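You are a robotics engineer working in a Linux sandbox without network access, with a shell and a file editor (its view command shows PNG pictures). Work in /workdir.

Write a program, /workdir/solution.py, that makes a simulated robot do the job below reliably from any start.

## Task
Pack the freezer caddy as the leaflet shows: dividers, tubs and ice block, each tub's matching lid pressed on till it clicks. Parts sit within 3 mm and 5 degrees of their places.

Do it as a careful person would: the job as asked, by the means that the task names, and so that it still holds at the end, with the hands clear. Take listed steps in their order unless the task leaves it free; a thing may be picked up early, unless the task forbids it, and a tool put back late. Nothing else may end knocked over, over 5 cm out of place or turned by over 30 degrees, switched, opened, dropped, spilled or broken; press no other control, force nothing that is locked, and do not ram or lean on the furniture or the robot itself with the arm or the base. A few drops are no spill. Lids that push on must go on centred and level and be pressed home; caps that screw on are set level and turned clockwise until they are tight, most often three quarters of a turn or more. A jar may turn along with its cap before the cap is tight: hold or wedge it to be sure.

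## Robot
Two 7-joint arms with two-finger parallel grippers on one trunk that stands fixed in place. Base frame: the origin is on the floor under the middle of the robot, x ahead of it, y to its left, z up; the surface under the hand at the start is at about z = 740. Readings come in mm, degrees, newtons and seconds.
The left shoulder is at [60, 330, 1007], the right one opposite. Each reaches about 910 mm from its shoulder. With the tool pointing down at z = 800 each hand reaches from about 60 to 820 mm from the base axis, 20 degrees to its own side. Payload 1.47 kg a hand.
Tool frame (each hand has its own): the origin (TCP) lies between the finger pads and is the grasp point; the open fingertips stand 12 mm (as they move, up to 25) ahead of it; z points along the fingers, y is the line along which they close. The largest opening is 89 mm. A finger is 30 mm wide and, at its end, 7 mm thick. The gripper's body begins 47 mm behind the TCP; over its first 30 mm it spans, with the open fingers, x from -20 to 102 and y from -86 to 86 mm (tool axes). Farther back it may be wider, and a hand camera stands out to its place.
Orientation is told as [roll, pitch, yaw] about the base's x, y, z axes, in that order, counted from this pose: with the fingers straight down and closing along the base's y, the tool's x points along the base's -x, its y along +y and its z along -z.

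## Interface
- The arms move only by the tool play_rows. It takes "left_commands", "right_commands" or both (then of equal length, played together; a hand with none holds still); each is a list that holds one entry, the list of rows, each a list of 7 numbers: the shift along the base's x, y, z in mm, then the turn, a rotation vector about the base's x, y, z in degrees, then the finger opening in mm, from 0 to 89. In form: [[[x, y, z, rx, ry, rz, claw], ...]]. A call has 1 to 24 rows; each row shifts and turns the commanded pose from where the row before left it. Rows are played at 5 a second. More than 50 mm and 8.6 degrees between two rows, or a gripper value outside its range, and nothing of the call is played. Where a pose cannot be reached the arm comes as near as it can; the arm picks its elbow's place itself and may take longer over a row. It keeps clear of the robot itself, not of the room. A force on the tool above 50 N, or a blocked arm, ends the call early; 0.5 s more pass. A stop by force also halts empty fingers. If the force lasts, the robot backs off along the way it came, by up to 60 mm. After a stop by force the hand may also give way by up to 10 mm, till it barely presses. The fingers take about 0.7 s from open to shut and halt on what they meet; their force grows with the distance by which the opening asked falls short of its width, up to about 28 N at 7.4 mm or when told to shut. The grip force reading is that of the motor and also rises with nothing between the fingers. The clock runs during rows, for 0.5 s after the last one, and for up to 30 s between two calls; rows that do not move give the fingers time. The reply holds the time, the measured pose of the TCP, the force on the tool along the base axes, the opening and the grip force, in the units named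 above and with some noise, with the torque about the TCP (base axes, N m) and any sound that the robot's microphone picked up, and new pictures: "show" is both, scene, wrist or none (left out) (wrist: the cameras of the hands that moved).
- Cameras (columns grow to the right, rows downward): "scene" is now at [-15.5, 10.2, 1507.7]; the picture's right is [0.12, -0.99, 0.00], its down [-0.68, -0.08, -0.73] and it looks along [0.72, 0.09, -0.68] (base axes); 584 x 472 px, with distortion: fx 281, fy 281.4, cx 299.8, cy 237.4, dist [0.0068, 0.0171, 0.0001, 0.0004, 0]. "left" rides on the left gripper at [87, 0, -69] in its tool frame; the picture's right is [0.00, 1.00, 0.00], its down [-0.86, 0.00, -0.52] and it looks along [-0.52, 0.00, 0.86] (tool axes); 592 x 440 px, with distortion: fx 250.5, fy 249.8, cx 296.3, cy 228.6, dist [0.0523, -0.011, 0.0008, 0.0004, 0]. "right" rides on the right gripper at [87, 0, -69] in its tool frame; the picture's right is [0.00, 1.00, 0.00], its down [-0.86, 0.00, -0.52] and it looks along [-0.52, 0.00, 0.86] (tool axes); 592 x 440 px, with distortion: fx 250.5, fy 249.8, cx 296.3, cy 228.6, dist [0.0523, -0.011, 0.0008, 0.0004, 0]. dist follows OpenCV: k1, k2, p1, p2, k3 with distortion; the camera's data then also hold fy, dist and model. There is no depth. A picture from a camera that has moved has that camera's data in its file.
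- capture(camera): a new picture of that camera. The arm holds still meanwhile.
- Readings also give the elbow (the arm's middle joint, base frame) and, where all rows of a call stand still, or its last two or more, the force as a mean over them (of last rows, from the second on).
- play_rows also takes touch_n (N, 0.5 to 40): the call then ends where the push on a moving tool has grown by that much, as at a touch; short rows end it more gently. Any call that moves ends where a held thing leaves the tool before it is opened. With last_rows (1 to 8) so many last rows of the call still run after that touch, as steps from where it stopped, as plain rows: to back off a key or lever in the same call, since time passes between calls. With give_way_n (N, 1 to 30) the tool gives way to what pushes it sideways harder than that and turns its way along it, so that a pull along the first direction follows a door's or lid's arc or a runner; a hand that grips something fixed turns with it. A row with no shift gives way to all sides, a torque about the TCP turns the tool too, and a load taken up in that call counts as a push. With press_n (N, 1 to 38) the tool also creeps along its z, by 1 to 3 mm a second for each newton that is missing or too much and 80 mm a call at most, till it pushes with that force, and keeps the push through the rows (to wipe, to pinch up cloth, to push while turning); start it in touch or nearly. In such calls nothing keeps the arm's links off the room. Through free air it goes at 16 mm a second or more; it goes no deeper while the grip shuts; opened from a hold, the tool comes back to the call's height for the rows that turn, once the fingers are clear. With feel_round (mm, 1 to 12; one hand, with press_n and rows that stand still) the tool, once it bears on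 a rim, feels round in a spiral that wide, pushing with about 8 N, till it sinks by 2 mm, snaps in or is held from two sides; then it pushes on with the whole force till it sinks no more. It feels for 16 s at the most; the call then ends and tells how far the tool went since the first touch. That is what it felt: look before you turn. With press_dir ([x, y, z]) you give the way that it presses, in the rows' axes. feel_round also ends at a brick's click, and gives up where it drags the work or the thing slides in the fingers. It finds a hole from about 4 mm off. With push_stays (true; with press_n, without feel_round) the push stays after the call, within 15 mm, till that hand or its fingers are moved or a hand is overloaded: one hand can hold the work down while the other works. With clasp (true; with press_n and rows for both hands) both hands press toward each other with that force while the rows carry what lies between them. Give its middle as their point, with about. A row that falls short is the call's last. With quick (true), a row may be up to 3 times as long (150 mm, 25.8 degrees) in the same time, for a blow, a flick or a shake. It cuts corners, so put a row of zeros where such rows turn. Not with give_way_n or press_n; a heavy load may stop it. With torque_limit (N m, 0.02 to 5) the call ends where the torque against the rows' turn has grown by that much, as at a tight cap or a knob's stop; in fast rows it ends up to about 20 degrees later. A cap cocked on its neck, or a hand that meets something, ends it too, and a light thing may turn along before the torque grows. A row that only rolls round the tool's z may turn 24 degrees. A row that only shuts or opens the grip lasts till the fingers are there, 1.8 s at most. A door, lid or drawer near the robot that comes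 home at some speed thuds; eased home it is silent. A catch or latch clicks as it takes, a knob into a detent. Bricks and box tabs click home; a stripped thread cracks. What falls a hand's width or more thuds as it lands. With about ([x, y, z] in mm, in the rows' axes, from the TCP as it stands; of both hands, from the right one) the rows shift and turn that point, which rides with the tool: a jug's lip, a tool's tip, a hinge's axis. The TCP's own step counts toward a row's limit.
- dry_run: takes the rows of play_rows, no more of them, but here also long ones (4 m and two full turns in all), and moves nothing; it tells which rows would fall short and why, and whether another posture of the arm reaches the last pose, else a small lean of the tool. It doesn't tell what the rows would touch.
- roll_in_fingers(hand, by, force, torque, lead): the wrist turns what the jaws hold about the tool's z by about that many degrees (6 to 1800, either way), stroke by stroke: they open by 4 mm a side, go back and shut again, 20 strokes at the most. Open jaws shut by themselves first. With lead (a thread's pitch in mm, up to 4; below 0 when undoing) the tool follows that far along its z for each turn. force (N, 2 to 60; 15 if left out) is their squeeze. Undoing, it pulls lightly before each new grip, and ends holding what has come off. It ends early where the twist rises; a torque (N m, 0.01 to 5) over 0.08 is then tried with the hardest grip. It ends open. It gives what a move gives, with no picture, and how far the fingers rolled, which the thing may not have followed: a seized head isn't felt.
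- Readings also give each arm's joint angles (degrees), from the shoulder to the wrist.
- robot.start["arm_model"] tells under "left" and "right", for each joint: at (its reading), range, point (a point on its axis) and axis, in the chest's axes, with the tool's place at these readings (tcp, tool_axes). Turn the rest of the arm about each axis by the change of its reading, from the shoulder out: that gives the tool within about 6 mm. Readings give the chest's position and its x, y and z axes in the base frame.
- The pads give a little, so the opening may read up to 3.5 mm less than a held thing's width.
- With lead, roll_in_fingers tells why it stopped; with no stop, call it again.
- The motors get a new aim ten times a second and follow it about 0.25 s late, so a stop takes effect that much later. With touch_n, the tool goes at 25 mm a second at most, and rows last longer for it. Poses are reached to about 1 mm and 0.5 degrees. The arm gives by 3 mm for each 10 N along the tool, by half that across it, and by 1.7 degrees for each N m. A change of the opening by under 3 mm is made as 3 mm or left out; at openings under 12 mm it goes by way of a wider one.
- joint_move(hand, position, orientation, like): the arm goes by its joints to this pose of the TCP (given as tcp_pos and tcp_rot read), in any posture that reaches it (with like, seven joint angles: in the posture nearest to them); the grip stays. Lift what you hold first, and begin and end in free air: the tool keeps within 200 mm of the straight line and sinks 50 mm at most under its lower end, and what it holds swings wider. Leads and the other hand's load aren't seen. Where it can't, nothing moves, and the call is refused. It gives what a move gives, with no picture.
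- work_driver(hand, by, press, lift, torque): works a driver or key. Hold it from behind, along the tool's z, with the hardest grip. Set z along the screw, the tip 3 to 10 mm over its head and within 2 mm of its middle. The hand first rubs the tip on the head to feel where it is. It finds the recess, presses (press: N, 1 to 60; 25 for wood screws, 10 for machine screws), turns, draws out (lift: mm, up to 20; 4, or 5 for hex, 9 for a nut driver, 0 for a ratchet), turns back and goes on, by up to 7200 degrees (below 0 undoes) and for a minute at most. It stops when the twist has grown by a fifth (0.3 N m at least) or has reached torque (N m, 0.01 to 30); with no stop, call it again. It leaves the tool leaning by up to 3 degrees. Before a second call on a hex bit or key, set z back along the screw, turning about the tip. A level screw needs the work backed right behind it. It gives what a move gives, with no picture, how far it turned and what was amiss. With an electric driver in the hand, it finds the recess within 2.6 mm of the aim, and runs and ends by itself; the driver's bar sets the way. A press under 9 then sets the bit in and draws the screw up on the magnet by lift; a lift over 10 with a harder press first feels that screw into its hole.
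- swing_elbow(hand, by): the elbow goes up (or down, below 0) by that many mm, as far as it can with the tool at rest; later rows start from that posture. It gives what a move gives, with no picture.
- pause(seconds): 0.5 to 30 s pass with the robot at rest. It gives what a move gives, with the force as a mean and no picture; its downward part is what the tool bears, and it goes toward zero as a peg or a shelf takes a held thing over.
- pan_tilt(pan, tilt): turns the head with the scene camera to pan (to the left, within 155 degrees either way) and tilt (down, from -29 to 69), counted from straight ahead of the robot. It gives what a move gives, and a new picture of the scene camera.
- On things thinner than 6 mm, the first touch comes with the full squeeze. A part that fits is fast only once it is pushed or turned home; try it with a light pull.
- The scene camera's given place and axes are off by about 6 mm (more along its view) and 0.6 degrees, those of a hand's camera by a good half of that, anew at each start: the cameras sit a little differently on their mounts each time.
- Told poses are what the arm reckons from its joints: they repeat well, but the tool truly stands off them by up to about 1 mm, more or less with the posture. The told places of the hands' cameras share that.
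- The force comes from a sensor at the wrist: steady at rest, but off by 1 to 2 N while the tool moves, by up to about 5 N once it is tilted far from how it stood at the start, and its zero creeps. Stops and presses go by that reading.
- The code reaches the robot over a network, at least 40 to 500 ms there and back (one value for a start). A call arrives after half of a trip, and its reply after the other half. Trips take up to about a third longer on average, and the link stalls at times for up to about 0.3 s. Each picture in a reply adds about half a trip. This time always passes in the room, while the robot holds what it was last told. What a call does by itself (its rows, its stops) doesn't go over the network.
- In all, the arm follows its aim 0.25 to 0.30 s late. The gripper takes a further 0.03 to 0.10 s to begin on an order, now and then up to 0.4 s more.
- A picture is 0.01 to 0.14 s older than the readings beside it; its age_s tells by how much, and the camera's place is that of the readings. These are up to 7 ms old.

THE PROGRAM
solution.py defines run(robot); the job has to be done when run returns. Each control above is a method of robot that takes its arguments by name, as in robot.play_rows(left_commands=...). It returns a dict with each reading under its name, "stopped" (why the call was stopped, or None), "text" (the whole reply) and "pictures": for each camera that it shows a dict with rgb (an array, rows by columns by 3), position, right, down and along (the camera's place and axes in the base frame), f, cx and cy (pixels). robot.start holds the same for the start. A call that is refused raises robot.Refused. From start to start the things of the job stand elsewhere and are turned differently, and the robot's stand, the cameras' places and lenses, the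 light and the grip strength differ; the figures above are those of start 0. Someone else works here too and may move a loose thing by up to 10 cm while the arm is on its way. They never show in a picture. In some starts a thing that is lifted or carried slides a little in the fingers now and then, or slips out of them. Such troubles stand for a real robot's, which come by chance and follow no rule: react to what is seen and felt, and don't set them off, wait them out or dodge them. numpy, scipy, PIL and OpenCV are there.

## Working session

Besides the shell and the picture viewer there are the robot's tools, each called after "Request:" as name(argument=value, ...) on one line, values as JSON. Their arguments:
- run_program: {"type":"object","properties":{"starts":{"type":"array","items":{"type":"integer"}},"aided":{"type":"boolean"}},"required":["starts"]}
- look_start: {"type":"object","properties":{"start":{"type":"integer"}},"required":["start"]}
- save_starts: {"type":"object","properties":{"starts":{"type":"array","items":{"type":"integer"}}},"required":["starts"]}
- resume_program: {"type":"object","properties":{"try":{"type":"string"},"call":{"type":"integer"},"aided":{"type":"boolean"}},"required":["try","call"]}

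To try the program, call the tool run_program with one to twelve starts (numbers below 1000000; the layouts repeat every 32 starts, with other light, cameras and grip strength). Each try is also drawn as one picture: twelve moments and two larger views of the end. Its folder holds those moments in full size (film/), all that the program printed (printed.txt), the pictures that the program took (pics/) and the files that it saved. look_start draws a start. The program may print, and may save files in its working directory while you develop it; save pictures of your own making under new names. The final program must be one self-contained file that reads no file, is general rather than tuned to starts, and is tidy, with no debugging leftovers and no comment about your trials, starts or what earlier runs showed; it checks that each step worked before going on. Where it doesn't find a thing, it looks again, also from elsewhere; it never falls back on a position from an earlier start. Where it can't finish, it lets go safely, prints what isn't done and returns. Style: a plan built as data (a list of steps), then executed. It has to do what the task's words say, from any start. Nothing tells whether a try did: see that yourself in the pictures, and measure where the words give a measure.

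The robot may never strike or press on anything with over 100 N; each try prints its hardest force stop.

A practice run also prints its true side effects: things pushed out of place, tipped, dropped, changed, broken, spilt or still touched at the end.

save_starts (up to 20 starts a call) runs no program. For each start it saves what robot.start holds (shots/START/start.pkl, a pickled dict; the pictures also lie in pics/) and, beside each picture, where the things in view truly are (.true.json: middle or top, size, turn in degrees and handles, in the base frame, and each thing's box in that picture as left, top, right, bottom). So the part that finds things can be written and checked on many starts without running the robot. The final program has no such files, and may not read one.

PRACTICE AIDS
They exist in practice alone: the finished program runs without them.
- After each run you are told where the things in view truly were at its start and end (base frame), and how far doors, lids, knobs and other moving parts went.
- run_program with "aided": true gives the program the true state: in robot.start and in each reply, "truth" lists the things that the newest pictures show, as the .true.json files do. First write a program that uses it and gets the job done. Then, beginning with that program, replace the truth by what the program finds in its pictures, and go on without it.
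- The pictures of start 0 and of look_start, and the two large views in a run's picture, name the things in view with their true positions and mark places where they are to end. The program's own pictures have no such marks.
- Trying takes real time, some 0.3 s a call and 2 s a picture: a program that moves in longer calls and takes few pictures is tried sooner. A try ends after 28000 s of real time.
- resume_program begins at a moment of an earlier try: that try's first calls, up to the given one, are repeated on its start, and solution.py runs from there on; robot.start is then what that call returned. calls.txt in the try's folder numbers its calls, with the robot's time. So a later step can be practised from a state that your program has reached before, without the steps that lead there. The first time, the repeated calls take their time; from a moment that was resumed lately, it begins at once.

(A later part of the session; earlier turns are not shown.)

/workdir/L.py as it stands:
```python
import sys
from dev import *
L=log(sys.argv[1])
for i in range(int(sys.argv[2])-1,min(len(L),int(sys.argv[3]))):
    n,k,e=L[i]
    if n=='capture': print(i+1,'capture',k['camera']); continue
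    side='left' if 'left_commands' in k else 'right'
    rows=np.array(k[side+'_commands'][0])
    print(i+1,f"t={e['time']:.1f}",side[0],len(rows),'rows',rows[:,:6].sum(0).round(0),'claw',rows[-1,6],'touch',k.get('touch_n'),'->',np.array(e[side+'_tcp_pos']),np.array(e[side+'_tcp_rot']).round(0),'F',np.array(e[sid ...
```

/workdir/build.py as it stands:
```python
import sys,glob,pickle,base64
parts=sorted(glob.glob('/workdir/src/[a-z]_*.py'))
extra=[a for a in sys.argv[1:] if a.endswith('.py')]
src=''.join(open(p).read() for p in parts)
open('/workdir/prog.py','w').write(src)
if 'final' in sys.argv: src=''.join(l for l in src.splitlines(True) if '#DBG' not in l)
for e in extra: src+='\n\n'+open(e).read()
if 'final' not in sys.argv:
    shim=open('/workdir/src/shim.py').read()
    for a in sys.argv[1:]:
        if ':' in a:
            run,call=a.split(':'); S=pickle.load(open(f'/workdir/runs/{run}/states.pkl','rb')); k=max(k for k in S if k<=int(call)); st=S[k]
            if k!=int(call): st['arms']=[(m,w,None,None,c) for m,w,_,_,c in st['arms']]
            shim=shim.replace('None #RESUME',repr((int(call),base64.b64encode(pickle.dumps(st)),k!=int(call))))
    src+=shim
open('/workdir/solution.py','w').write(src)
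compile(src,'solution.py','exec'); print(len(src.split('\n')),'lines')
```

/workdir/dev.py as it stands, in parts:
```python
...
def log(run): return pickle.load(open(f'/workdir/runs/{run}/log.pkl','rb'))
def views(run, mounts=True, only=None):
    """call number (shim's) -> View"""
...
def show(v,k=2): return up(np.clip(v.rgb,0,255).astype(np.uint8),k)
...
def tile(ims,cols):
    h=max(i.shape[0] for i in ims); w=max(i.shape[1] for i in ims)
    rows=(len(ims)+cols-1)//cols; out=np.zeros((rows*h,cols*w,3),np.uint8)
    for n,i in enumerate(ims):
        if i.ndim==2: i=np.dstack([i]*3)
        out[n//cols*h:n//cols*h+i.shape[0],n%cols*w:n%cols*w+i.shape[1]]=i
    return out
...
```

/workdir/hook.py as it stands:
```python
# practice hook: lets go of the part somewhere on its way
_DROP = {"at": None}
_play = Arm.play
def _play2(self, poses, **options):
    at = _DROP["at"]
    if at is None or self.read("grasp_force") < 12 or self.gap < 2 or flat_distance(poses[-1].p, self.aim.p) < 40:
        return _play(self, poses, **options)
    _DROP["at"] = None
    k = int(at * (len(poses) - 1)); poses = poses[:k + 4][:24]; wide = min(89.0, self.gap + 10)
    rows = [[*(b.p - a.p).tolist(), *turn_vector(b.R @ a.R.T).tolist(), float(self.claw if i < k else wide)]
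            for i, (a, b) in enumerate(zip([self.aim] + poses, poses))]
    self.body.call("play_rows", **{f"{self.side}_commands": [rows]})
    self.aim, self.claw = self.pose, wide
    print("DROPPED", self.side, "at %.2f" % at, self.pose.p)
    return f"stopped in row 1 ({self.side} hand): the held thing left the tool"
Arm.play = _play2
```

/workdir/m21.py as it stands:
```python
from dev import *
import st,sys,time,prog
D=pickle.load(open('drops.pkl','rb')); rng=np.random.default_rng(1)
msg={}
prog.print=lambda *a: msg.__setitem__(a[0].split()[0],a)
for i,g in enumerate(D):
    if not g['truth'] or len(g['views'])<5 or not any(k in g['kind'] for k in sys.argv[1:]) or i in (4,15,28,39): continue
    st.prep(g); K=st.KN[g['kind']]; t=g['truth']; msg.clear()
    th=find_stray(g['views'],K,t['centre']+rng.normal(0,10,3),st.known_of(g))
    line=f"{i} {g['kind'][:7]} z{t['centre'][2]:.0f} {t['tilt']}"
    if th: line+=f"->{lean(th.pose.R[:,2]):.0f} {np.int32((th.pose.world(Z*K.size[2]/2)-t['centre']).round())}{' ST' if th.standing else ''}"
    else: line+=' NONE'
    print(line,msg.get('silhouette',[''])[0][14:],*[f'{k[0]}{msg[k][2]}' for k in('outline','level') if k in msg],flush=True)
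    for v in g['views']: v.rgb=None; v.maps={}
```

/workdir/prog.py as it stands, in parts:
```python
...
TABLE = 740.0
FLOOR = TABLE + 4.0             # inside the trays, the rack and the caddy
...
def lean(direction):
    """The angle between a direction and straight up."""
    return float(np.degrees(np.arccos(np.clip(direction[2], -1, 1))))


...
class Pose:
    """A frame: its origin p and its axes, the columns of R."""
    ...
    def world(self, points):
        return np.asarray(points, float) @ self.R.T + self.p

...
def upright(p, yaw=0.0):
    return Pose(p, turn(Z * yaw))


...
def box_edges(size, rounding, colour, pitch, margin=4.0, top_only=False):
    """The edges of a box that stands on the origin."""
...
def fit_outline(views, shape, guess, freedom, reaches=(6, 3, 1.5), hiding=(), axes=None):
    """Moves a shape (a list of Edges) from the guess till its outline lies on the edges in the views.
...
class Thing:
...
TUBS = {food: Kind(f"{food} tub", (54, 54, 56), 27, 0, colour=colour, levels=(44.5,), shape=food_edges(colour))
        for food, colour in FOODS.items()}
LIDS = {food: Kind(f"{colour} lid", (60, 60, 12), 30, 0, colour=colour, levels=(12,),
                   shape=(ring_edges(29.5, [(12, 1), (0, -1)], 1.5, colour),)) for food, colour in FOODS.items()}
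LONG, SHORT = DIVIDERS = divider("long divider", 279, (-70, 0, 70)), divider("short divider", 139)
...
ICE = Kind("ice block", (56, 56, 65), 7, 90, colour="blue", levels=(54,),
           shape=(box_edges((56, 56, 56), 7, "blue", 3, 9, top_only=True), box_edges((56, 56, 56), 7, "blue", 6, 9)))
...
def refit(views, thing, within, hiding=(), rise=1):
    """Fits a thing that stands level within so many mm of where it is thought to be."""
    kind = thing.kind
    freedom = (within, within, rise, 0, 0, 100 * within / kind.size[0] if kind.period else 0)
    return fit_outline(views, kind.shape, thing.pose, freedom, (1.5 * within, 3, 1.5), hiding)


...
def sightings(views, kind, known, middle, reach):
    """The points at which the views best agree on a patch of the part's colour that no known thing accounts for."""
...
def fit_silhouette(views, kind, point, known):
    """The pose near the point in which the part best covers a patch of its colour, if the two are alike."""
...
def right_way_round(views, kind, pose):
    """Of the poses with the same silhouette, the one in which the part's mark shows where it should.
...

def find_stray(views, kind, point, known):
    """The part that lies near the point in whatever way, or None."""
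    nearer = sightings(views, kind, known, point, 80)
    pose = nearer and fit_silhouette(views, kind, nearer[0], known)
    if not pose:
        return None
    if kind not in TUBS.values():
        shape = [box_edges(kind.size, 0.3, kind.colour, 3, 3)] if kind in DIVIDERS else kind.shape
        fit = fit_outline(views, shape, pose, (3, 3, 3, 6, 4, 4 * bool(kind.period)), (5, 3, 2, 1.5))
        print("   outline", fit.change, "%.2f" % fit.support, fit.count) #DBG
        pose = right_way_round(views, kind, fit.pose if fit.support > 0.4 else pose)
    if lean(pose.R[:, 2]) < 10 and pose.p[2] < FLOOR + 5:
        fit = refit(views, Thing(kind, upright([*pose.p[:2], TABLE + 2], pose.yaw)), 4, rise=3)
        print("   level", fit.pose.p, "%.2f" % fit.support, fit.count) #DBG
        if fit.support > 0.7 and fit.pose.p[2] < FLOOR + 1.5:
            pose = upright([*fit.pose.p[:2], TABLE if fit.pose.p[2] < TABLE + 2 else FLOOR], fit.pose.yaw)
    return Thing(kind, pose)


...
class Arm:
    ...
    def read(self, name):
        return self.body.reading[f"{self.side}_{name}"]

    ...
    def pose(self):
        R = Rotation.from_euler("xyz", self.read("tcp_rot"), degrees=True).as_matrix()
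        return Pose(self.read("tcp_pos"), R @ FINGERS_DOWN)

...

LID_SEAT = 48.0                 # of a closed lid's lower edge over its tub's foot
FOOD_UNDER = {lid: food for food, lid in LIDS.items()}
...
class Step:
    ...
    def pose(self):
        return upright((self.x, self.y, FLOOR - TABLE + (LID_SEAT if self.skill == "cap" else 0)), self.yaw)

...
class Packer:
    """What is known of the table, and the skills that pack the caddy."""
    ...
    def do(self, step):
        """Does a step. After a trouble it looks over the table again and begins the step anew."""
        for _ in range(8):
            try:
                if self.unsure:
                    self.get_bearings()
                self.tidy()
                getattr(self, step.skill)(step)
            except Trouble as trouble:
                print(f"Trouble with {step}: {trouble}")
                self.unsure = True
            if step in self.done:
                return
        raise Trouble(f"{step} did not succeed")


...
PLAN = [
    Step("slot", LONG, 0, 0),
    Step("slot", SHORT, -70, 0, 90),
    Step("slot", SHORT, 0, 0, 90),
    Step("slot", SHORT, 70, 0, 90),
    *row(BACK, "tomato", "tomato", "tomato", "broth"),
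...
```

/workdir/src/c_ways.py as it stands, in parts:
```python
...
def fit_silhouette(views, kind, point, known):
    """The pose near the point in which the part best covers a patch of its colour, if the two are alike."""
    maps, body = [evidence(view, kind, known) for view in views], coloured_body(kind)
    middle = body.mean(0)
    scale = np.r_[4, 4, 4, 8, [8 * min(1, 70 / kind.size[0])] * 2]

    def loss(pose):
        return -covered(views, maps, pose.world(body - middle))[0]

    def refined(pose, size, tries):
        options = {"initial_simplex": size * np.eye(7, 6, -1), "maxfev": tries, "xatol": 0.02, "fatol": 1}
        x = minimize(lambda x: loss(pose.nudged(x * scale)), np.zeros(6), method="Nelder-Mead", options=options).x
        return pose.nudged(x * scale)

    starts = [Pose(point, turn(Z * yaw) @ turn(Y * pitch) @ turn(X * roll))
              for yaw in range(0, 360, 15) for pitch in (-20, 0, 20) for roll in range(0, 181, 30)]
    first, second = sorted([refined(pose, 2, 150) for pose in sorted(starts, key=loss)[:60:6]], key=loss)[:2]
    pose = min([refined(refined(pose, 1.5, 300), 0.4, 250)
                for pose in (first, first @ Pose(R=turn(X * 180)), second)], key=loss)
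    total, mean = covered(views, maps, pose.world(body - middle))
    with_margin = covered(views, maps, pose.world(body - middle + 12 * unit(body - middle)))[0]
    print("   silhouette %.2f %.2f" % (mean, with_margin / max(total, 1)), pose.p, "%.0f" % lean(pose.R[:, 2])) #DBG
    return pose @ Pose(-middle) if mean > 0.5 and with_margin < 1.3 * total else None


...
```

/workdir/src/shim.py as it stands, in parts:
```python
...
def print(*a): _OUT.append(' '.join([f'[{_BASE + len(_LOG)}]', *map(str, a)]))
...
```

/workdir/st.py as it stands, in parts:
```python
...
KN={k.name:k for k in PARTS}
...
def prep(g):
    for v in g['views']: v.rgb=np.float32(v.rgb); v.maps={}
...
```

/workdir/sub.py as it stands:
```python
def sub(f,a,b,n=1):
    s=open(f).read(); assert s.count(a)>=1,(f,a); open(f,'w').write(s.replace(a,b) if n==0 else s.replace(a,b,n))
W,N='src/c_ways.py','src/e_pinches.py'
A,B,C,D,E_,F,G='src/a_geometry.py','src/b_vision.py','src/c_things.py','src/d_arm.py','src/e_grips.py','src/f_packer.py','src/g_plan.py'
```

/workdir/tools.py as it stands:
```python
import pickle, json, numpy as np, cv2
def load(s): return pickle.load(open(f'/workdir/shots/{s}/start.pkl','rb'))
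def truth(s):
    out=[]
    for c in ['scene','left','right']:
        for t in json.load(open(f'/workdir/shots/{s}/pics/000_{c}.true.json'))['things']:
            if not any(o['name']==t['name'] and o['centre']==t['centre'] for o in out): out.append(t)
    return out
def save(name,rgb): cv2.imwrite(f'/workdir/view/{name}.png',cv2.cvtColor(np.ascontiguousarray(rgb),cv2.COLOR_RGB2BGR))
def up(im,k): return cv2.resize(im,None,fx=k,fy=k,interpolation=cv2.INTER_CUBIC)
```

```bash
cd /workdir && paste -d'|' m4a.txt m4b.txt
```

```text
0 short d z742 90->86 [1 3 0] 0.92 0.82 o0.89|3 spinach z823 64 NONE 0.21 -0.30
1 short d z746 90->89 [-20  -2  -4] 0.95 0.90 o0.63|8 ice blo z776 0->0 [-1 -1  0] ST 0.86 0.67 o0.98 l0.98
2 red lid z755 160->161 [1 2 1] 0.92 0.52 o0.94|10 tomato  z769 85->87 [-1  1  0] 0.93 0.65
9 short d z781 91->92 [ 1 -1 -1] 0.91 0.81 o0.96|11 tomato  z772 0->0 [0 0 0] ST 0.89 0.85 l0.96
13 red lid z750 0->0 [ 0 -1  0] ST 0.80 0.43 o0.68 l0.71|12 broth t z772 0->107 [2 1 7] 0.62 0.34
14 red lid z756 13->12 [ 0 -2 -1] 0.99 0.58 o0.95|16 spinach z772 0->0 [-1  1  0] ST 0.89 0.58 l0.91
19 yellow  z750 0->0 [ 0 -2  0] ST 1.00 0.61 o0.99 l1.00|17 spinach z772 0->55 [-1  4 12] 0.78 0.75
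25 red lid z750 180->179 [ 0 -1  0] 0.95 0.54 o0.89|20 ice blo z768 90->90 [-1  1 -1] 0.94 0.63 o0.94
26 red lid z757 14->12 [ 0 -1 -2] 0.98 0.56 o1.00|21 tomato  z773 57->58 [-2  0  0] 0.90 0.54
27 red lid z759 18->17 [ 1 -1 -2] 0.98 0.55 o0.95|23 tomato  z766 86->83 [-1  1  0] 0.94 0.60
30 long di z764 91->92 [ 0 -1 -1] 0.94 0.96 o0.88|24 broth t z772 0->139 [ 0 -4  6] 0.66 0.41
31 short d z779 97->103 [-1 -1  1] 0.95 0.93 o0.78|29 ice blo z811 5 NONE 0.13 0.30
35 red lid z757 14->11 [ 0  0 -1] 0.91 1.20 o0.47|32 tomato  z765 85->87 [ 0  1 -1] 0.86 0.51
36 red lid z754 16->15 [-1 -1 -1] 0.97 0.53 o1.00|33 tomato  z772 0->7 [-1  2  7] 0.86 0.62
44 red lid z764 180->178 [1 2 1] 0.93 0.51 o0.84|34 broth t z772 0->109 [0 2 6] 0.74 0.49
45 red lid z755 18->21 [2 1 0] 0.95 0.54 o0.82|38 spinach z772 77->75 [ 0 -1  0] 0.77 0.47
51 long di z758 0->0 [ 0 -1  0] ST 0.53 0.85 o0.71 l0.96|42 ice blo z768 90->89 [-1  2 -1] 0.94 0.64 o0.87
53 red lid z748 176->177 [-2  2  1] 0.91 0.50 o0.81|43 broth t z825 25 NONE 0.32 -6.83
54 red lid z757 14->13 [-1  1 -1] 0.84 0.50 o0.94|47 spinach z772 0->0 [-2 -1  0] ST 0.81 0.54 l0.77
58 short d z781 90->90 [-1 -1  0] 0.96 0.86 o0.90|48 spinach z776 13->19 [-1  1  6] 0.71 0.48
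59 short d z762 0->0 [-1 -1  0] ST 0.87 0.86 o0.97 l0.99|50 ice blo z768 90->89 [8 5 0] 0.93 0.65 o0.76
60 red lid z746 0->0 [-2 -1  0] ST 0.94 0.49 o1.00 l1.00|52 tomato  z769 85->86 [-1 -2 -1] 0.92 0.55
61 red lid z753 7->6 [-1 -2 -1] 0.99 0.55 o1.00 l0.81|55 spinach z765 85->84 [-1 -1 -1] 0.67 0.41
64 short d z742 90->87 [1 1 0] 0.89 0.81 o0.89|57 ice blo z835 7 NONE -0.17 -32890.39
67 red lid z748 4->0 [ 0 -1 -2] ST 0.94 0.51 o0.97 l0.91|65 tomato  z765 86->86 [0 0 0] 0.86 0.51
68 red lid z753 7->0 [ 1 -1 -3] ST 0.98 0.55 o1.00 l0.84|66 tomato  z769 85->87 [57 64 -5] 0.90 0.52
72 short d z744 98->103 [ 0 -2  0] 0.82 0.80 o0.84|69 broth t z772 0->108 [2 1 8] 0.73 0.46
73 short d z758 93->93 [ 0 -1 -1] 0.96 0.99 o0.81|74 tomato  z772 0->0 [0 1 0] ST 0.91 0.61 l0.91
76 red lid z750 180->178 [ 0 -1  1] 0.83 0.44 o0.73|75 tomato  z779 42->40 [-2  1 -1] 0.75 0.46
77 red lid z754 8->7 [-1 -2 -1] 0.99 0.57 o1.00 l0.79|78 spinach z772 0->58 [ 1 -2 11] 0.79 0.57
84 short d z782 89->90 [ 0 -1 -1] 0.95 0.82 o0.89|79 broth t z772 0->0 [0 1 0] ST 0.87 0.51 l0.85
86 short d z744 95->95 [-1  1 -1] 0.93 0.82 o0.81|83 ice blo z768 90->90 [ 8  0 -1] 0.95 0.64 o0.83
87 short d z748 85->88 [ 0  1 -1] 0.96 0.98 o0.81|85 tomato  z767 90->90 [2 0 0] 0.86 0.53
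88 red lid z758 16->0 [-78  51  -8] ST 0.99 0.63 o0.95 l0.95|91 spinach z769 85->86 [-2  5 12] 0.63 0.87
89 red lid z753 6->6 [ 0  0 -1] 0.99 0.59 o0.94 l0.80|93 ice blo z773 161->90 [0 4 2] 0.97 0.74 o0.94
90 red lid z757 13->13 [ 0 -1 -2] 0.99 0.58 o0.82|96 broth t z772 0->105 [ 0 -2  7] 0.70 0.47
94 short d z758 52->51 [-2  0 -2] 0.93 0.85 o0.91|98 spinach z778 14->11 [ 0 -3  2] 0.62 0.44
95 short d z770 7->7 [0 0 0] 0.83 0.85 o0.91|99 spinach z772 0->141 [-4 -4  4] 0.75 0.51
97 red lid z762 0->1 [1 0 0] 0.98 0.54 o1.00|101 ice blo z776 0->0 [-2 -1  0] ST 0.88 0.70 o0.98 l0.98
```

```bash
cd /workdir && python3 L.py 020_start0 139 144 | cut -c1-200; python3 - <<'E'
from dev import *
import st
L=log('020_start0')
for n,k,e in L[138:144]: print(e.get('right_ft_force'),e.get('right_torque'),e['stopped'])
D=pickle.load(open('drops.pkl','rb')); R=pickle.load(open('fit_divider.pkl','rb'))
G=[]
for i,p in R.items():
    if 80<D[i]['truth']['tilt']<100 and i not in(1,4): st.prep(D[i]); G.append((D[i]['views'],st.KN[D[i]['kind']],right_way_round.__globals__['Pose'](p.p,p.R),D[i]['truth']))
w=list(views('020_start0',only=range(127,137)).values())
import prog; prog.print=lambda *a:None
G.append((w,SHORT,fit_silhouette(w,SHORT,np.array([583,102,746.]),[]),dict(tilt=90,centre=[583,102,746])))
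for V,K,p,t in G:
    p=right_way_round(V,K,p); out=[]
    for th,col in ((4,'teal'),(2,'teal'),(0.5,'teal')):
        f=fit_outline(V,[box_edges((K.size[0],th,36),0.1,col,3,3)],p,(3,3,3,6,4,4),(5,3,2,1.5))
        out.append('%.1f z%.1f s%.2f'%(lean(f.pose.R[:,2])-t['tilt'],f.pose.world(Z*18)[2]-t['centre'][2],f.support))
    print(t['tilt'],t['centre'][2],'sil %.1f |'%(lean(p.R[:,2])-t['tilt']),' | '.join(out))
E
```

```text
139 t=280.5 r 16 rows [178. 452. -85.   8. -15.   7.] claw 48.0 touch None -> [547.5  72.4 915. ] [   6.   16. -127.] F [ 0.4 -0.9  0.5] gap 48.4 0.1  
140 t=285.4 r 21 rows [  0.  -0. -96.   0.   0.  -0.] claw 48.0 touch 5 -> [548.   72.1 818.9] [   6.   16. -127.] F [ 0.3 -0.4  0.5] gap 48.4 0.0  
141 t=289.1 r 15 rows [ 13.   8. -49.   0.   0.   0.] claw 48.0 touch 4 -> [560.4  79.7 773.4] [   6.   16. -127.] F [ 0.3 -0.7  1.1] gap 48.4 0.0 stopped in row 15 (right hand): the force on the tool
142 t=290.1 r 2 rows [-0. -0.  2.  0.  0.  0.] claw 48.0 touch None -> [560.2  79.8 775.7] [   6.   16. -127.] F [ 0.3 -0.5  0.4] gap 48.4 0.0  
143 t=291.6 r 2 rows [0. 0. 0. 0. 0. 0.] claw 20.0 touch None -> [560.2  79.8 775.7] [   6.   16. -127.] F [ 0.4 -0.5  0.4] gap 20.3 0.0  
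144 t=292.8 r 2 rows [0. 0. 0. 0. 0. 0.] claw 48.0 touch None -> [560.2  79.8 775.6] [   6.   16. -127.] F [ 0.3 -0.6  0.4] gap 48.4 0.1  
[0.4, -0.9, 0.5] [0.12, 0.09, 0.04] None
[0.3, -0.4, 0.5] [0.04, 0.07, 0.02] None
[0.3, -0.7, 1.1] [0.04, 0.11, 0.04] stopped in row 15 (right hand): the force on the tool changed by as much as was asked; the commanded pose now lies on the row's line, as far along as the tool got
[0.3, -0.5, 0.4] [0.06, 0.07, 0.02] None
[0.4, -0.5, 0.4] [0.07, 0.09, 0.03] None
[0.3, -0.6, 0.4] [0.07, 0.06, 0.03] None
90 742.0 sil -1.8 | -4.2 z-0.3 s0.88 | -1.1 z0.3 s0.98 | 0.5 z0.7 s0.96
91 781.0 sil 1.8 | 0.8 z-0.9 s0.93 | 0.6 z-0.2 s0.92 | 0.4 z0.6 s0.81
91 764.0 sil 0.0 | 0.6 z-1.0 s0.85 | -0.2 z-0.2 s0.92 | 0.8 z0.6 s0.87
97 779.0 sil -0.4 | 6.0 z0.8 s0.75 | 1.6 z0.1 s0.78 | -0.1 z0.0 s0.80
90 781.0 sil 1.7 | -0.3 z-0.4 s0.84 | 0.8 z0.4 s0.97 | -0.3 z1.0 s0.88
90 742.0 sil -2.6 | -2.9 z-0.4 s0.88 | -1.2 z0.4 s0.98 | 0.3 z0.9 s0.98
98 744.0 sil 4.3 | 4.8 z-0.5 s0.84 | 2.7 z0.4 s0.87 | 1.2 z1.1 s0.87
93 758.0 sil 0.5 | -0.8 z-1.1 s0.79 | 1.6 z0.0 s0.96 | 0.7 z0.5 s0.96
89 782.0 sil -2.0 | 1.8 z-1.5 s0.85 | -1.5 z-1.5 s0.84 | -4.1 z-1.3 s0.81
95 744.0 sil -0.7 | -0.4 z-1.2 s0.80 | -0.6 z-0.2 s0.97 | 0.1 z0.4 s0.98
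85 748.0 sil 2.3 | 3.6 z-1.5 s0.79 | 0.6 z-0.6 s0.90 | -0.4 z-0.2 s0.91
90 746 sil 6.0 | 6.0 z-1.1 s0.80 | 2.8 z-0.4 s0.84 | 0.6 z0.3 s0.92
```

```bash
cd /workdir && python3 - <<'E'
from sub import *
s=open(W).read(); a=s.index('def find_stray')
s=s[:a]+'''def sharpened(views, kind, pose):
    """The silhouette's pose, refined by the part's edges.

    A pale tub shows little more than the top of its food, so it is also tried upright.
    A divider's narrow faces are dark, so it looks thinner than it is.
    """
    shape = [box_edges((kind.size[0], 1.2, 36), 0.1, kind.colour, 3, 3)] if kind in DIVIDERS else kind.shape
    guesses, freedom, least = [pose], (3, 3, 3, 6, 4, 4 * bool(kind.period)), 0.4
    if kind in TUBS.values():
        guesses += [Pose(pose.world(Z * 28) - Z * height) for height in (28, 40)]
        freedom, least = (4, 4, 6, 10, 10, 0), 0.7
    fits = [fit_outline(views, shape, guess, freedom, (2 * freedom[2], 4, 2, 1.5)) for guess in guesses]
    fit = max(fits, key=lambda fit: fit.count * (fit.support > least))
    print("   outline", fit.change, "%.2f" % fit.support, fit.count, fit.witnesses) #DBG
    return fit.pose if fit.support > least and fit.witnesses > 2 else pose


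def find_stray(views, kind, point, known):
    """The part that lies near the point in whatever way, or None."""
    nearer = sightings(views, kind, known, point, 80)
    pose = nearer and fit_silhouette(views, kind, nearer[0], known)
    if not pose:
        return None
    pose = sharpened(views, kind, pose)
    if kind not in TUBS.values():
        pose = right_way_round(views, kind, pose)
    if lean(pose.R[:, 2]) < (3.5 if kind in LIDS.values() else 8) and pose.p[2] < FLOOR + 5:
        fit = refit(views, Thing(kind, upright([*pose.p[:2], TABLE + 2], pose.yaw)), 4, rise=3)
        print("   level", fit.pose.p, "%.2f" % fit.support, fit.count) #DBG
        if fit.support > 0.7 and fit.pose.p[2] < FLOOR + 1.5:
            pose = upright([*fit.pose.p[:2], TABLE if fit.pose.p[2] < TABLE + 2 else FLOOR], fit.pose.yaw)
    return Thing(kind, pose)
'''
open(W,'w').write(s)
E
python3 build.py; (timeout 570 python3 m21.py broth spinach > m4a.txt &) ; timeout 570 python3 m21.py tomato divider > m4b.txt; paste -d'|' m4a.txt m4b.txt
```

```text
1735 lines
3 spinach z823 64 NONE 0.21 -0.30|0 short d z742 90->90 [1 3 1] 0.92 0.82 o0.98
12 broth t z772 0->0 [-1  1  0] ST 0.62 0.34 o0.92 l0.93|1 short d z746 90->90 [-20  -2  -3] 0.95 0.90 o0.74
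16 spinach z772 0->0 [-1  1  0] ST 0.89 0.59 o0.94 l0.93|9 short d z781 91->92 [ 1 -1  0] 0.91 0.81 o0.81
17 spinach z772 0->0 [-1  1  0] ST 0.78 0.75 o0.89 l0.90|10 tomato  z769 85->87 [-1  1  0] 0.93 0.65 o0.74
24 broth t z772 0->1 [-2  0  0] 0.66 0.41 o0.71 l0.66|11 tomato  z772 0->0 [0 0 0] ST 0.89 0.85 o0.97 l0.96
34 broth t z772 0->0 [-2  1  0] ST 0.80 0.49 o0.80 l0.81|21 tomato  z773 57->56 [-3  0 -2] 0.90 0.54 o0.87
38 spinach z772 77->75 [ 0 -1  0] 0.77 0.47 o0.66|23 tomato  z766 86->83 [-1  1  0] 0.94 0.60 o0.63
43 broth t z825 25 NONE 0.28 -8.61|30 long di z764 91->91 [ 0 -1  0] 0.94 0.96 o0.90
47 spinach z772 0->0 [-2 -1  0] ST 0.80 0.54 o0.79 l0.76|31 short d z779 97->97 [-1 -1  0] 0.95 0.93 o0.80
48 spinach z776 13->12 [-1  0  0] 0.71 0.48 o0.81|32 tomato  z765 85->87 [ 0  1 -1] 0.86 0.51 o0.62
55 spinach z765 85->84 [-1 -1 -1] 0.67 0.41 o0.74|33 tomato  z772 0->0 [-1  1  0] ST 0.86 0.62 o0.91 l0.91
69 broth t z772 0->0 [1 1 0] ST 0.73 0.47 o0.85 l0.83|51 long di z758 0->0 [ 0 -1  0] ST 0.53 0.86 o0.51 l0.96
78 spinach z772 0->0 [0 1 0] ST 0.79 0.57 o0.89 l0.89|52 tomato  z769 85->86 [-1 -2 -1] 0.92 0.55 o0.69
79 broth t z772 0->0 [0 1 0] ST 0.87 0.51 o0.86 l0.84|58 short d z781 90->91 [-1 -1  1] 0.96 0.86 o0.97
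91 spinach z769 85->20 [ 3  6 14] 0.58 0.92 o0.13|59 short d z762 0->0 [-1 -1  0] ST 0.87 0.86 o0.72 l0.99
96 broth t z772 0->0 [-2 -1  0] ST 0.70 0.47 o0.92 l0.89|64 short d z742 90->90 [1 1 1] 0.89 0.81 o0.98
98 spinach z778 14->14 [-2 -1 -2] 0.62 0.44 o0.76|65 tomato  z765 86->86 [0 0 0] 0.86 0.51 o0.74
99 spinach z772 0->0 [-2 -1  0] ST 0.82 0.52 o0.95 l0.94|66 tomato  z769 85->87 [57 64 -5] 0.90 0.52 o0.71
|72 short d z744 98->100 [ 0 -2  1] 0.82 0.80 o0.87
|73 short d z758 93->94 [ 0 -2  0] 0.96 0.99 o0.96
|74 tomato  z772 0->0 [0 1 0] ST 0.91 0.62 o0.91 l0.91
|75 tomato  z779 42->41 [-1  1  0] 0.75 0.46 o0.96
|84 short d z782 89->86 [ 0  0 -1] 0.95 0.82 o0.80
|85 tomato  z767 90->90 [2 0 0] 0.86 0.53 o0.62
|86 short d z744 95->95 [-1  1  0] 0.93 0.82 o0.98
|87 short d z748 85->85 [0 1 0] 0.97 0.98 o0.90
|94 short d z758 52->55 [-2  0 -1] 0.93 0.84 o0.93
|95 short d z770 7->7 [-1  0  2] 0.83 0.85 o0.62
```

```bash
cd /workdir && python3 - <<'E'
from sub import *
sub(W,'mean > 0.5 and','mean > 0.3 and')
sub(F,'for _ in range(8):','for _ in range(ATTEMPTS):')
sub(F,'LID_SEAT = 48.0','ATTEMPTS = 8\nLID_SEAT = 48.0')
E
cat > exp8.py <<'E'
ATTEMPTS = 4
_take = Packer.take
_armed = set()
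def _take2(self, step):
    arm = _take(self, step)
    rng = np.random.default_rng(int(abs(self.caddy.pose.p[0] * 1e4)) + PLAN.index(step))
    if step not in _armed and rng.random() < (0.4 if step.skill == "slot" else 0.7 if step.kind is ICE else 0.3):
        _DROP["at"] = rng.uniform(0.1, 0.8)
    _armed.add(step)
    return arm
Packer.take = _take2
_put = Packer.put_down
def _put2(self):
    _DROP["at"] = None
    return _put(self)
Packer.put_down = _put2
E
python3 build.py hook.py exp8.py
```

```text
1772 lines
```

Request:
run_program(starts=[0,1,2,3], aided=true)

```text
start 0: the program ran to its end; ended at 804 s after 390 calls; force stops 0; side effects: none; picture: runs/021_start0/film.png
truly, at the start (base frame, mm): freezer caddy middle [584.0, 62.0, 758.0], turned -89.0 degrees; long divider middle [785.0, 57.0, 762.0], turned -84.0 degrees; short divider middle [706.0, 127.0, 762.0], turned -84.0 degrees; short divider middle [721.0, -28.0, 762.0], turned -84.0 degrees; short divider middle [757.0, -25.0, 762.0], turned -84.0 degrees; frozen tomato tub middle [672.0, 365.0, 772.0], turned -90.0 degrees; frozen tomato tub middle [589.0, 456.0, 772.0], turned 0.0 degrees; frozen tomato tub middle [781.0, 257.0, 772.0], turned 4.0 degrees; frozen broth tub middle [579.0, 366.0, 772.0], turned -90.0 degrees; frozen spinach tub middle [671.0, 274.0, 772.0], turned -90.0 degrees; frozen spinach tub middle [768.0, 374.0, 772.0], turned 65.0 degrees; frozen broth tub middle [702.0, 469.0, 772.0], turned -119.0 degrees; ice block middle [566.0, 277.0, 776.0], turned -16.0 degrees; tub lid middle [741.0, -348.0, 750.0], turned -60.0 degrees; tub lid middle [734.0, -178.0, 750.0], turned 27.0 degrees; tub lid middle [745.0, -261.0, 750.0], turned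 -91.0 degrees
truly, at the end (base frame, mm): freezer caddy middle [527.0, 56.0, 758.0], turned -108.0 degrees; long divider middle [448.0, -121.0, 791.0], turned -95.0 degrees; short divider middle [439.0, -52.0, 800.0], turned -95.0 degrees; short divider middle [421.0, -228.0, 777.0], turned -89.0 degrees; short divider middle [457.0, -213.0, 780.0], turned -89.0 degrees; frozen tomato tub middle [672.0, 365.0, 772.0], turned -90.0 degrees; frozen tomato tub middle [589.0, 456.0, 772.0], turned 0.0 degrees; frozen tomato tub middle [781.0, 257.0, 772.0], turned 4.0 degrees; frozen broth tub middle [579.0, 366.0, 772.0], turned -90.0 degrees; frozen spinach tub middle [671.0, 274.0, 772.0], turned -90.0 degrees; frozen spinach tub middle [768.0, 374.0, 772.0], turned 65.0 degrees; frozen broth tub middle [702.0, 469.0, 772.0], turned -119.0 degrees; ice block middle [566.0, 277.0, 776.0], turned -16.0 degrees; tub lid middle [744.0, -443.0, 750.0], turned -46.0 degrees; tub lid middle [697.0, -281.0, 750.0], turned 40.0 degrees; tub lid middle [727.0, -358.0, 750.0], turned -78.0 degrees
ouble with the long divider at 0, 0 mm from the caddy's middle: the left arm was stopped in row 1 (left hand): the held thi
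[124] Trouble with the long divider at 0, 0 mm from the caddy's middle: the right fingers shut to 20 mm instead of 36 mm
[287] Trouble with the long divider at 0, 0 mm from the caddy's middle: the right fingers shut to 20 mm instead of 36 mm
[388] Trouble with the long divider at 0, 0 mm from the caddy's middle: the right fingers shut to 21 mm instead of 36 mm
[388] Stopped: the long divider at 0, 0 mm from the caddy's middle did not succeed
[390] Not done: slot the long divider at 0, 0 mm from the caddy's middle; slot the short divider at -70, 0 mm from the caddy's mid

start 1: the program ran to its end; ended at 366 s after 166 calls; force stops 0; side effects: none; picture: runs/021_start1/film.png
truly, at the start (base frame, mm): freezer caddy middle [567.0, -40.0, 758.0], turned -83.0 degrees; long divider middle [791.0, -43.0, 762.0], turned -91.0 degrees; short divider middle [719.0, 35.0, 762.0], turned -91.0 degrees; short divider middle [718.0, -121.0, 762.0], turned -91.0 degrees; short divider middle [754.0, -121.0, 762.0], turned -91.0 degrees; frozen tomato tub middle [685.0, 267.0, 772.0], turned -92.0 degrees; frozen tomato tub middle [574.0, 364.0, 772.0], turned -90.0 degrees; frozen tomato tub middle [760.0, 181.0, 772.0], turned -90.0 degrees; frozen broth tub middle [574.0, 273.0, 772.0], turned -90.0 degrees; frozen spinach tub middle [667.0, 182.0, 772.0], turned -90.0 degrees; frozen spinach tub middle [664.0, 371.0, 772.0], turned 104.0 degrees; frozen broth tub middle [777.0, 281.0, 772.0], turned 59.0 degrees; ice block middle [574.0, 182.0, 776.0], turned -90.0 degrees; tub lid middle [534.0, -488.0, 750.0], turned -91.0 degrees; tub lid middle [713.0, -336.0, 750.0], turned -173.0 degrees; tub lid middle [726.0, -468.0, 750.0], turned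 138.0 degrees
truly, at the end (base frame, mm): freezer caddy middle [567.0, -40.0, 758.0], turned -83.0 degrees; long divider middle [692.0, -65.0, 744.0], turned -91.0 degrees; short divider middle [719.0, 36.0, 762.0], turned -91.0 degrees; short divider middle [716.0, -120.0, 762.0], turned -91.0 degrees; short divider middle [752.0, -121.0, 762.0], turned -90.0 degrees; frozen tomato tub middle [685.0, 267.0, 772.0], turned -92.0 degrees; frozen tomato tub middle [574.0, 364.0, 772.0], turned -90.0 degrees; frozen tomato tub middle [760.0, 181.0, 772.0], turned -90.0 degrees; frozen broth tub middle [574.0, 273.0, 772.0], turned -90.0 degrees; frozen spinach tub middle [667.0, 182.0, 772.0], turned -90.0 degrees; frozen spinach tub middle [664.0, 371.0, 772.0], turned 104.0 degrees; frozen broth tub middle [777.0, 281.0, 772.0], turned 59.0 degrees; ice block middle [574.0, 182.0, 776.0], turned -90.0 degrees; tub lid middle [534.0, -488.0, 750.0], turned -91.0 degrees; tub lid middle [713.0, -336.0, 750.0], turned -173.0 degrees; tub lid middle [726.0, -468.0, 750.0], turned 138.0 degrees
[68] Trouble with the long divider at 0, 0 mm from the caddy's middle: the right arm was stopped in row 1 (right hand): the held t
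[101] Trouble with the long divider at 0, 0 mm from the caddy's middle: the fingers met something on their way
[133] Trouble with the long divider at 0, 0 mm from the caddy's middle: the fingers met something on their way
[165] Trouble with the long divider at 0, 0 mm from the caddy's middle: the fingers met something on their way
[165] Stopped: the long divider at 0, 0 mm from the caddy's middle did not succeed
[166] Not done: slot the long divider at 0, 0 mm from the caddy's middle; slot the short divider at -70, 0 mm from the caddy's mid

start 2: the program ran to its end; ended at 1401 s after 810 calls; force stops 0; side effects: none; picture: runs/021_start2/film.png
truly, at the start (base frame, mm): freezer caddy middle [527.0, 95.0, 758.0], turned 170.0 degrees; long divider middle [796.0, 100.0, 762.0], turned -90.0 degrees; short divider middle [724.0, 178.0, 762.0], turned -90.0 degrees; short divider middle [724.0, 22.0, 762.0], turned -90.0 degrees; short divider middle [760.0, 22.0, 762.0], turned -90.0 degrees; frozen tomato tub middle [660.0, 412.0, 772.0], turned -90.0 degrees; frozen tomato tub middle [567.0, 503.0, 772.0], turned -90.0 degrees; frozen tomato tub middle [756.0, 403.0, 772.0], turned 144.0 degrees; frozen broth tub middle [567.0, 412.0, 772.0], turned -90.0 degrees; frozen spinach tub middle [655.0, 311.0, 772.0], turned 90.0 degrees; frozen spinach tub middle [772.0, 493.0, 772.0], turned 171.0 degrees; frozen broth tub middle [660.0, 503.0, 772.0], turned -90.0 degrees; ice block middle [567.0, 321.0, 776.0], turned -90.0 degrees; tub lid middle [562.0, -308.0, 750.0], turned -87.0 degrees; tub lid middle [646.0, -122.0, 750.0], turned -87.0 degrees; tub lid middle [726.0, -179.0, 750.0], turned -79.0 degrees
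truly, at the end (base frame, mm): freezer caddy middle [528.0, 93.0, 758.0], turned 170.0 degrees; long divider middle [527.0, 93.0, 762.0], turned -9.0 degrees; short divider middle [459.0, 105.0, 762.0], turned -100.0 degrees; short divider middle [528.0, 93.0, 762.0], turned -99.0 degrees; short divider middle [597.0, 82.0, 762.0], turned -100.0 degrees; frozen tomato tub middle [498.0, 133.0, 772.0], turned -139.0 degrees; frozen tomato tub middle [429.0, 145.0, 772.0], turned -163.0 degrees; frozen tomato tub middle [569.0, 122.0, 772.0], turned 101.0 degrees; frozen broth tub middle [637.0, 110.0, 772.0], turned -136.0 degrees; frozen spinach tub middle [418.0, 77.0, 772.0], turned 164.0 degrees; frozen spinach tub middle [487.0, 65.0, 772.0], turned -179.0 degrees; frozen broth tub middle [555.0, 53.0, 772.0], turned -166.0 degrees; ice block middle [627.0, 41.0, 776.0], turned -99.0 degrees; tub lid middle [569.0, 122.0, 798.0], turned -2.0 degrees; tub lid middle [498.0, 133.0, 798.0], turned -49.0 degrees; tub lid middle [429.0, 145.0, 799.0], turned -57.0 degrees
[217] Trouble with the broth tub at 105, 35 mm from the caddy's middle: the left arm was stopped in row 1 (left hand): the held th
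[303] Trouble with the red lid at -35, 35 mm from the caddy's middle: the right arm was stopped in row 1 (right hand): the held th
[465] Trouble with the spinach tub at -35, -35 mm from the caddy's middle: the left arm was stopped in row 1 (left hand): the held
[567] Trouble with the green lid at -105, -35 mm from the caddy's middle: the right arm was stopped in row 1 (right hand): the hel
[715] Trouble with the ice block at 105, -35 mm from the caddy's middle: the left arm was stopped in row 1 (left hand): the held t
[810] The caddy is packed.

start 3: the program ran to its end; ended at 365 s after 167 calls; force stops 0; side effects: none; picture: runs/021_start3/film.png
truly, at the start (base frame, mm): freezer caddy middle [543.0, 56.0, 758.0], turned -82.0 degrees; long divider middle [781.0, 50.0, 762.0], turned -94.0 degrees; short divider middle [714.0, 132.0, 762.0], turned -94.0 degrees; short divider middle [704.0, -23.0, 762.0], turned -94.0 degrees; short divider middle [740.0, -26.0, 762.0], turned -94.0 degrees; frozen tomato tub middle [706.0, 349.0, 772.0], turned -139.0 degrees; frozen tomato tub middle [567.0, 453.0, 772.0], turned -90.0 degrees; frozen tomato tub middle [753.0, 271.0, 772.0], turned -90.0 degrees; frozen broth tub middle [611.0, 369.0, 772.0], turned -108.0 degrees; frozen spinach tub middle [660.0, 271.0, 772.0], turned -90.0 degrees; frozen spinach tub middle [753.0, 453.0, 772.0], turned -90.0 degrees; frozen broth tub middle [660.0, 453.0, 772.0], turned -90.0 degrees; ice block middle [567.0, 271.0, 776.0], turned -90.0 degrees; tub lid middle [552.0, -363.0, 750.0], turned -91.0 degrees; tub lid middle [564.0, -188.0, 750.0], turned 28.0 degrees; tub lid middle [748.0, -355.0, 750.0], turned -5.0 degrees
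truly, at the end (base frame, mm): freezer caddy middle [543.0, 56.0, 758.0], turned -82.0 degrees; long divider middle [723.0, 47.0, 758.0], turned -94.0 degrees; short divider middle [714.0, 132.0, 762.0], turned -94.0 degrees; short divider middle [702.0, -23.0, 762.0], turned -94.0 degrees; short divider middle [739.0, -26.0, 762.0], turned -94.0 degrees; frozen tomato tub middle [706.0, 349.0, 772.0], turned -139.0 degrees; frozen tomato tub middle [567.0, 453.0, 772.0], turned -90.0 degrees; frozen tomato tub middle [753.0, 271.0, 772.0], turned -90.0 degrees; frozen broth tub middle [611.0, 369.0, 772.0], turned -108.0 degrees; frozen spinach tub middle [660.0, 271.0, 772.0], turned -90.0 degrees; frozen spinach tub middle [753.0, 453.0, 772.0], turned -90.0 degrees; frozen broth tub middle [660.0, 453.0, 772.0], turned -90.0 degrees; ice block middle [567.0, 271.0, 776.0], turned -90.0 degrees; tub lid middle [552.0, -363.0, 750.0], turned -91.0 degrees; tub lid middle [564.0, -188.0, 750.0], turned 28.0 degrees; tub lid middle [748.0, -355.0, 750.0], turned -5.0 degrees
[69] Trouble with the long divider at 0, 0 mm from the caddy's middle: the right arm was stopped in row 1 (right hand): the held t
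[100] Trouble with the long divider at 0, 0 mm from the caddy's middle: the right arm fell short by 40 mm and 0 degrees
[135] Trouble with the long divider at 0, 0 mm from the caddy's middle: the right arm fell short by 38 mm and 0 degrees
[166] Trouble with the long divider at 0, 0 mm from the caddy's middle: the fingers met something on their way
[166] Stopped: the long divider at 0, 0 mm from the caddy's middle did not succeed
[167] Not done: slot the long divider at 0, 0 mm from the caddy's middle; slot the short divider at -70, 0 mm from the caddy's mid
```

```bash
cd /workdir && cat > r.sh <<'E'
#!/bin/bash
# recovery lines of a run
grep -E "DROPPED|Trouble|EXAMINED|RESCUE|touched|pinched|put down|SLID|Error" runs/$1/out.txt | sed 's/ mm from the caddy.s middle//; s/\([0-9]\.[0-9]\)[0-9]*/\1/g; s/  */ /g' | cut -c1-${2:-190}
E
chmod +x r.sh; for s in 2 0 1 3; do ./r.sh 021_start$s; echo; done
```

```text
[217] DROPPED left at 0.4 [602.3 233.9 883.1]
[217] Trouble with the broth tub at 105, 35: the left arm was stopped in row 1 (left hand): the held thing left the tool
[245] EXAMINED broth tub [582.9 465.7 772. ] 0 True [([582.0, 466.0, 772.0], 0)]
[256] EXAMINED broth tub [630.7 362.2 772. ] 0 True [([655.0, 311.0, 772.0], 0), ([631.0, 363.0, 772.0], 0)]
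[303] DROPPED right at 0.6 [448.1 105. 842.8]
[303] Trouble with the red lid at -35, 35: the right arm was stopped in row 1 (right hand): the held thing left the tool
[331] EXAMINED red lid [501.8 39.8 782.5] 6 False [([501.0, 39.0, 784.0], 6)]
[331] RESCUE red lid right [-0. -0. 22.5] 60 4.5 [-6.2 0.2 0. ] -177.7
[337] pinched right 60 58.8 [ 0.3 -0.4 0.7] [0.0 0.7 1.1]
[341] put down [360. -60. 740.] [ 0.2 -0.1 0.2] [0.1 0.1 0.2]
[352] EXAMINED red lid [359.2 -59.1 746. ] 0 True [([360.0, -60.0, 746.0], 0)]
[465] DROPPED left at 0.3 [573.5 262.2 882.4]
[465] Trouble with the spinach tub at -35, -35: the left arm was stopped in row 1 (left hand): the held thing left the tool
[494] EXAMINED spinach tub [696.3 355.8 768.9] 86 False [([695.0, 356.0, 769.0], 85)]
[494] RESCUE spinach tub left [ 0. 12.8 16. ] 50 10 [6.2 4.5 0. ] 171.7 [-0. 0. 63.7] 4.5 2.7 [ 0. -0.7 -0.7] [ 0. 0.7 -0.7]
[498] pinched left 50 50.4 [0.5 0.1 0.3] [0.1 0.9 2.0]
[505] pinched right 54 53.6 [-0.6 -0.6 0.6] [ 0.5 -0.3 1.9]
[511] put down [360. -60. 740.] [0.6 0.4 1.3] [-0.1 -0.9 1.5]
[522] EXAMINED spinach tub [359.3 -58.6 768. ] 0 True [([360.0, -59.0, 768.0], 0)]
[567] DROPPED right at 0.4 [439.1 -19.6 843.2]
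[567] Trouble with the green lid at -105, -35: the right arm was stopped in row 1 (right hand): the held thing left the tool
[594] EXAMINED green lid [ 548.6 -115.2 759.7] 19 False []
[594] RESCUE green lid left [-0. 0. 25.8] 60 1.2 [-0.3 19.1 0. ] 106.9
[599] pinched left 60 60.1 [ 0.5 -0.7 0.7] [0.4 0.0 1.4]
[603] put down [360. -60. 740.] [-0.2 -0.9 0.4] [-0.1 0.3 0.3]
[615] EXAMINED green lid [359.0 -60.8 746. ] 0 True []
[715] DROPPED left at 0.4 [581.5 63. 900.3]
[715] Trouble with the ice block at 105, -35: the left arm was stopped in row 1 (left hand): the held thing left the tool
[743] EXAMINED ice block [578.9 199.6 772.5 ] 0 True [([579.0, 200.0, 772.0], 0)]

[70] DROPPED left at 0.3 [593.9 173.9 910.9]
[70] Trouble with the long divider at 0, 0: the left arm was stopped in row 1 (left hand): the held thing left the tool
[98] EXAMINED long divider [715.2 58.8 762.1] 16 False [([721.0, 61.0, 762.0], 8), ([721.0, -28.0, 762.0], 0), ([757.0, -25.0, 762.0], 0)]
[98] RESCUE long divider left [120.5 0. 53.9] 4 1.2 [16.6 29.1 0. ] 99.7
[103] pinched left 4 10.9 [-0.3 -1. 2.5] [1.5 0.3 0.6]
[107] put down [ 420. -120. 740.] [ 0.8 -0.2 51.6] [ 0.3 -1.8 1.9]
[119] EXAMINED long divider [ 428.8 -118.9 797.0] 88 False [([427.0, -118.0, 791.0], 8)]
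[119] RESCUE long divider right [40. 14.5 18. ] 36 10 [-1.8 -3.9 0. ] 93.8 [-40. 0. 41.8] 10 1.6 [ 0. 0.7 -0.7] [ 0. -0.7 -0.7]
[124] Trouble with the long divider at 0, 0: the right fingers shut to 20 mm instead of 36 mm
[153] EXAMINED long divider [ 435.0 -115.5 795.4] 107 False [([419.0, -227.0, 777.0], 8), ([453.0, -210.0, 780.0], 8)]
[163] EXAMINED short divider [ 421.6 -226.9 779.5] 9 False [([419.0, -227.0, 777.0], 8)]
[173] EXAMINED short divider [ 454.9 -208.9 782.7] 9 False [([419.0, -227.0, 777.0], 8), ([453.0, -210.0, 780.0], 8)]
[183] EXAMINED red lid [ 745.4 -442.7 750. ] 0 True [([744.0, -443.0, 750.0], 0)]
[193] EXAMINED red lid [ 728.0 -357.7 750. ] 0 True [([727.0, -358.0, 750.0], 0)]
[203] EXAMINED red lid [ 698.5 -280.2 750. ] 0 True [([697.0, -281.0, 750.0], 0)]
[214] EXAMINED yellow lid [ 656.0 -465.7 750. ] 0 True []
[224] EXAMINED yellow lid [ 546.8 -393.9 750. ] 0 True []
[234] EXAMINED green lid [ 560.4 -290.9 750. ] 0 True []
[244] EXAMINED green lid [ 559.8 -495.1 750. ] 0 True []
[282] RESCUE long divider right [105. 14.5 18. ] 36 10 [16.7 -4.0 0. ] 92.6 [-40. 0. 41.8] 10 1.6 [ 0. 0.7 -0.7] [ 0. -0.7 -0.7]
[285] touched [-0.8 -0.1 -8.9] [-1.5 -0.1 1.5]
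[287] Trouble with the long divider at 0, 0: the right fingers shut to 20 mm instead of 36 mm
[315] EXAMINED long divider [ 440.9 -119.8 795.8] 101 False [([417.0, -228.0, 777.0], 8), ([452.0, -213.0, 780.0], 8)]
[325] EXAMINED short divider [ 418.9 -227.2 779.7] 9 False [([417.0, -228.0, 777.0], 8)]
[335] EXAMINED short divider [ 454.1 -211.8 782.6] 9 False [([417.0, -228.0, 777.0], 8), ([452.0, -213.0, 780.0], 8)]
[365] EXAMINED short divider []
[383] RESCUE long divider right [40. 14.5 18. ] 36 10 [10.6 -4.6 0. ] 88.0 [-40. 0. 41.8] 10 1.6 [ 0. 0.7 -0.7] [ 0. -0.7 -0.7]
[388] Trouble with the long divider at 0, 0: the right fingers shut to 21 mm instead of 36 mm

[68] DROPPED right at 0.4 [ 591.5 -154.6 910.5]
[68] Trouble with the long divider at 0, 0: the right arm was stopped in row 1 (right hand): the held thing left the tool
[97] EXAMINED long divider [690.9 -65.8 745.2] 97 False [([716.0, -120.0, 762.0], 0)]
[97] RESCUE long divider right [-40. -23.3 18. ] 36 1.2 [6.5 0.2 0. ] -90.7 [40. 0. 41.8] 10 1.6 [ 0. 0.7 -0.7] [ 0. -0.7 -0.7]
[101] touched [ -0.7 0.8 -31.4] [ 0. -0.2 -0.1]
[101] Trouble with the long divider at 0, 0: the fingers met something on their way
[129] EXAMINED long divider [690.9 -65.6 745.6] 96 False [([716.0, -120.0, 762.0], 0)]
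[129] RESCUE long divider right [ 40. -23.3 18. ] 36 1.2 [6.4 0.1 0. ] -90.7 [-40. 0. 41.8] 10 1.6 [ 0. 0.7 -0.7] [ 0. -0.7 -0.7]
[133] touched [ -1.2 -1.7 -30.9] [ 0.5 -0.1 0.7]
[133] Trouble with the long divider at 0, 0: the fingers met something on their way
[161] EXAMINED long divider [689.7 -65.9 746. ] 106 False [([716.0, -120.0, 762.0], 0)]
[161] RESCUE long divider right [105. -23.3 18. ] 36 1.2 [16.2 0.0 0. ] -90.7 [-40. 0. 41.8] 10 1.6 [ 0. 0.7 -0.7] [ 0. -0.7 -0.7]
[165] touched [ -0.2 -0.8 -17.7] [ 0. -0.3 0.1]
[165] Trouble with the long divider at 0, 0: the fingers met something on their way

[69] DROPPED right at 0.2 [602. -62.7 905.8]
[69] Trouble with the long divider at 0, 0: the right arm was stopped in row 1 (right hand): the held thing left the tool
[97] EXAMINED long divider [718.7 47.3 750.2] 72 False [([702.0, -23.0, 762.0], 6), ([739.0, -26.0, 762.0], 0)]
[97] RESCUE long divider right [-120.4 -26.6 18. ] 36 1.2 [-19.2 29.9 0. ] -98.6 [40. 0. 41.8] 10 1.6 [-0.0 0.7 -0.7] [-0.0 -0.7 -0.7]
[100] Trouble with the long divider at 0, 0: the right arm fell short by 40 mm and 0 degrees
[132] EXAMINED long divider [718.3 46.7 751.2 ] 72 False [([702.0, -23.0, 762.0], 6), ([739.0, -26.0, 762.0], 0)]
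[132] RESCUE long divider right [120.4 26.6 18. ] 36 1.2 [-19.1 29.3 0. ] -98.9 [-40. 0. 41.8] 10 1.6 [ 0.0 0.7 -0.7 ] [ 0.0 -0.7 -0.7 ]
[135] Trouble with the long divider at 0, 0: the right arm fell short by 38 mm and 0 degrees
[162] EXAMINED long divider [717.8 47.1 744.7] 93 False [([702.0, -23.0, 762.0], 6), ([739.0, -26.0, 762.0], 0)]
[162] RESCUE long divider left [ 40. -23.3 18. ] 36 1.2 [-2.6 -0.4 0. ] 85.9 [-40. 0. 41.8] 10 1.6 [ 0. -0.7 -0.7] [ 0. 0.7 -0.7]
[166] touched [ -0.5 -1.2 -11.4] [0. 0.6 1.4]
[166] Trouble with the long divider at 0, 0: the fingers met something on their way
```

```bash
cd /workdir && cat > ev.py <<'E'
# crops of the close views before the given calls: ev.py RUN:CALL ...
from dev import *
import sys
ims=[]
for a in sys.argv[1:]:
    r,c=a.split(':'); c=int(c)
    V=list(views(r,only=range(c-12,c+1)).values())[-4:]
    ims+=[show(v,1)[20:340,96:496] for v in (V[0],V[1],V[3])]
save('a',tile(ims,3))
E
grep -h EXAMINED runs/021_start{0,1,3}/out.txt | cut -c1-6 | tr '\n' ' '
```

```text
[98]   [119]  [153]  [163]  [173]  [183]  [193]  [203]  [214]  [224]  [234]  [244]  [315]  [325]  [335]  [365]  [97]   [129]  [161]  [97]   [132]  [162]  
```

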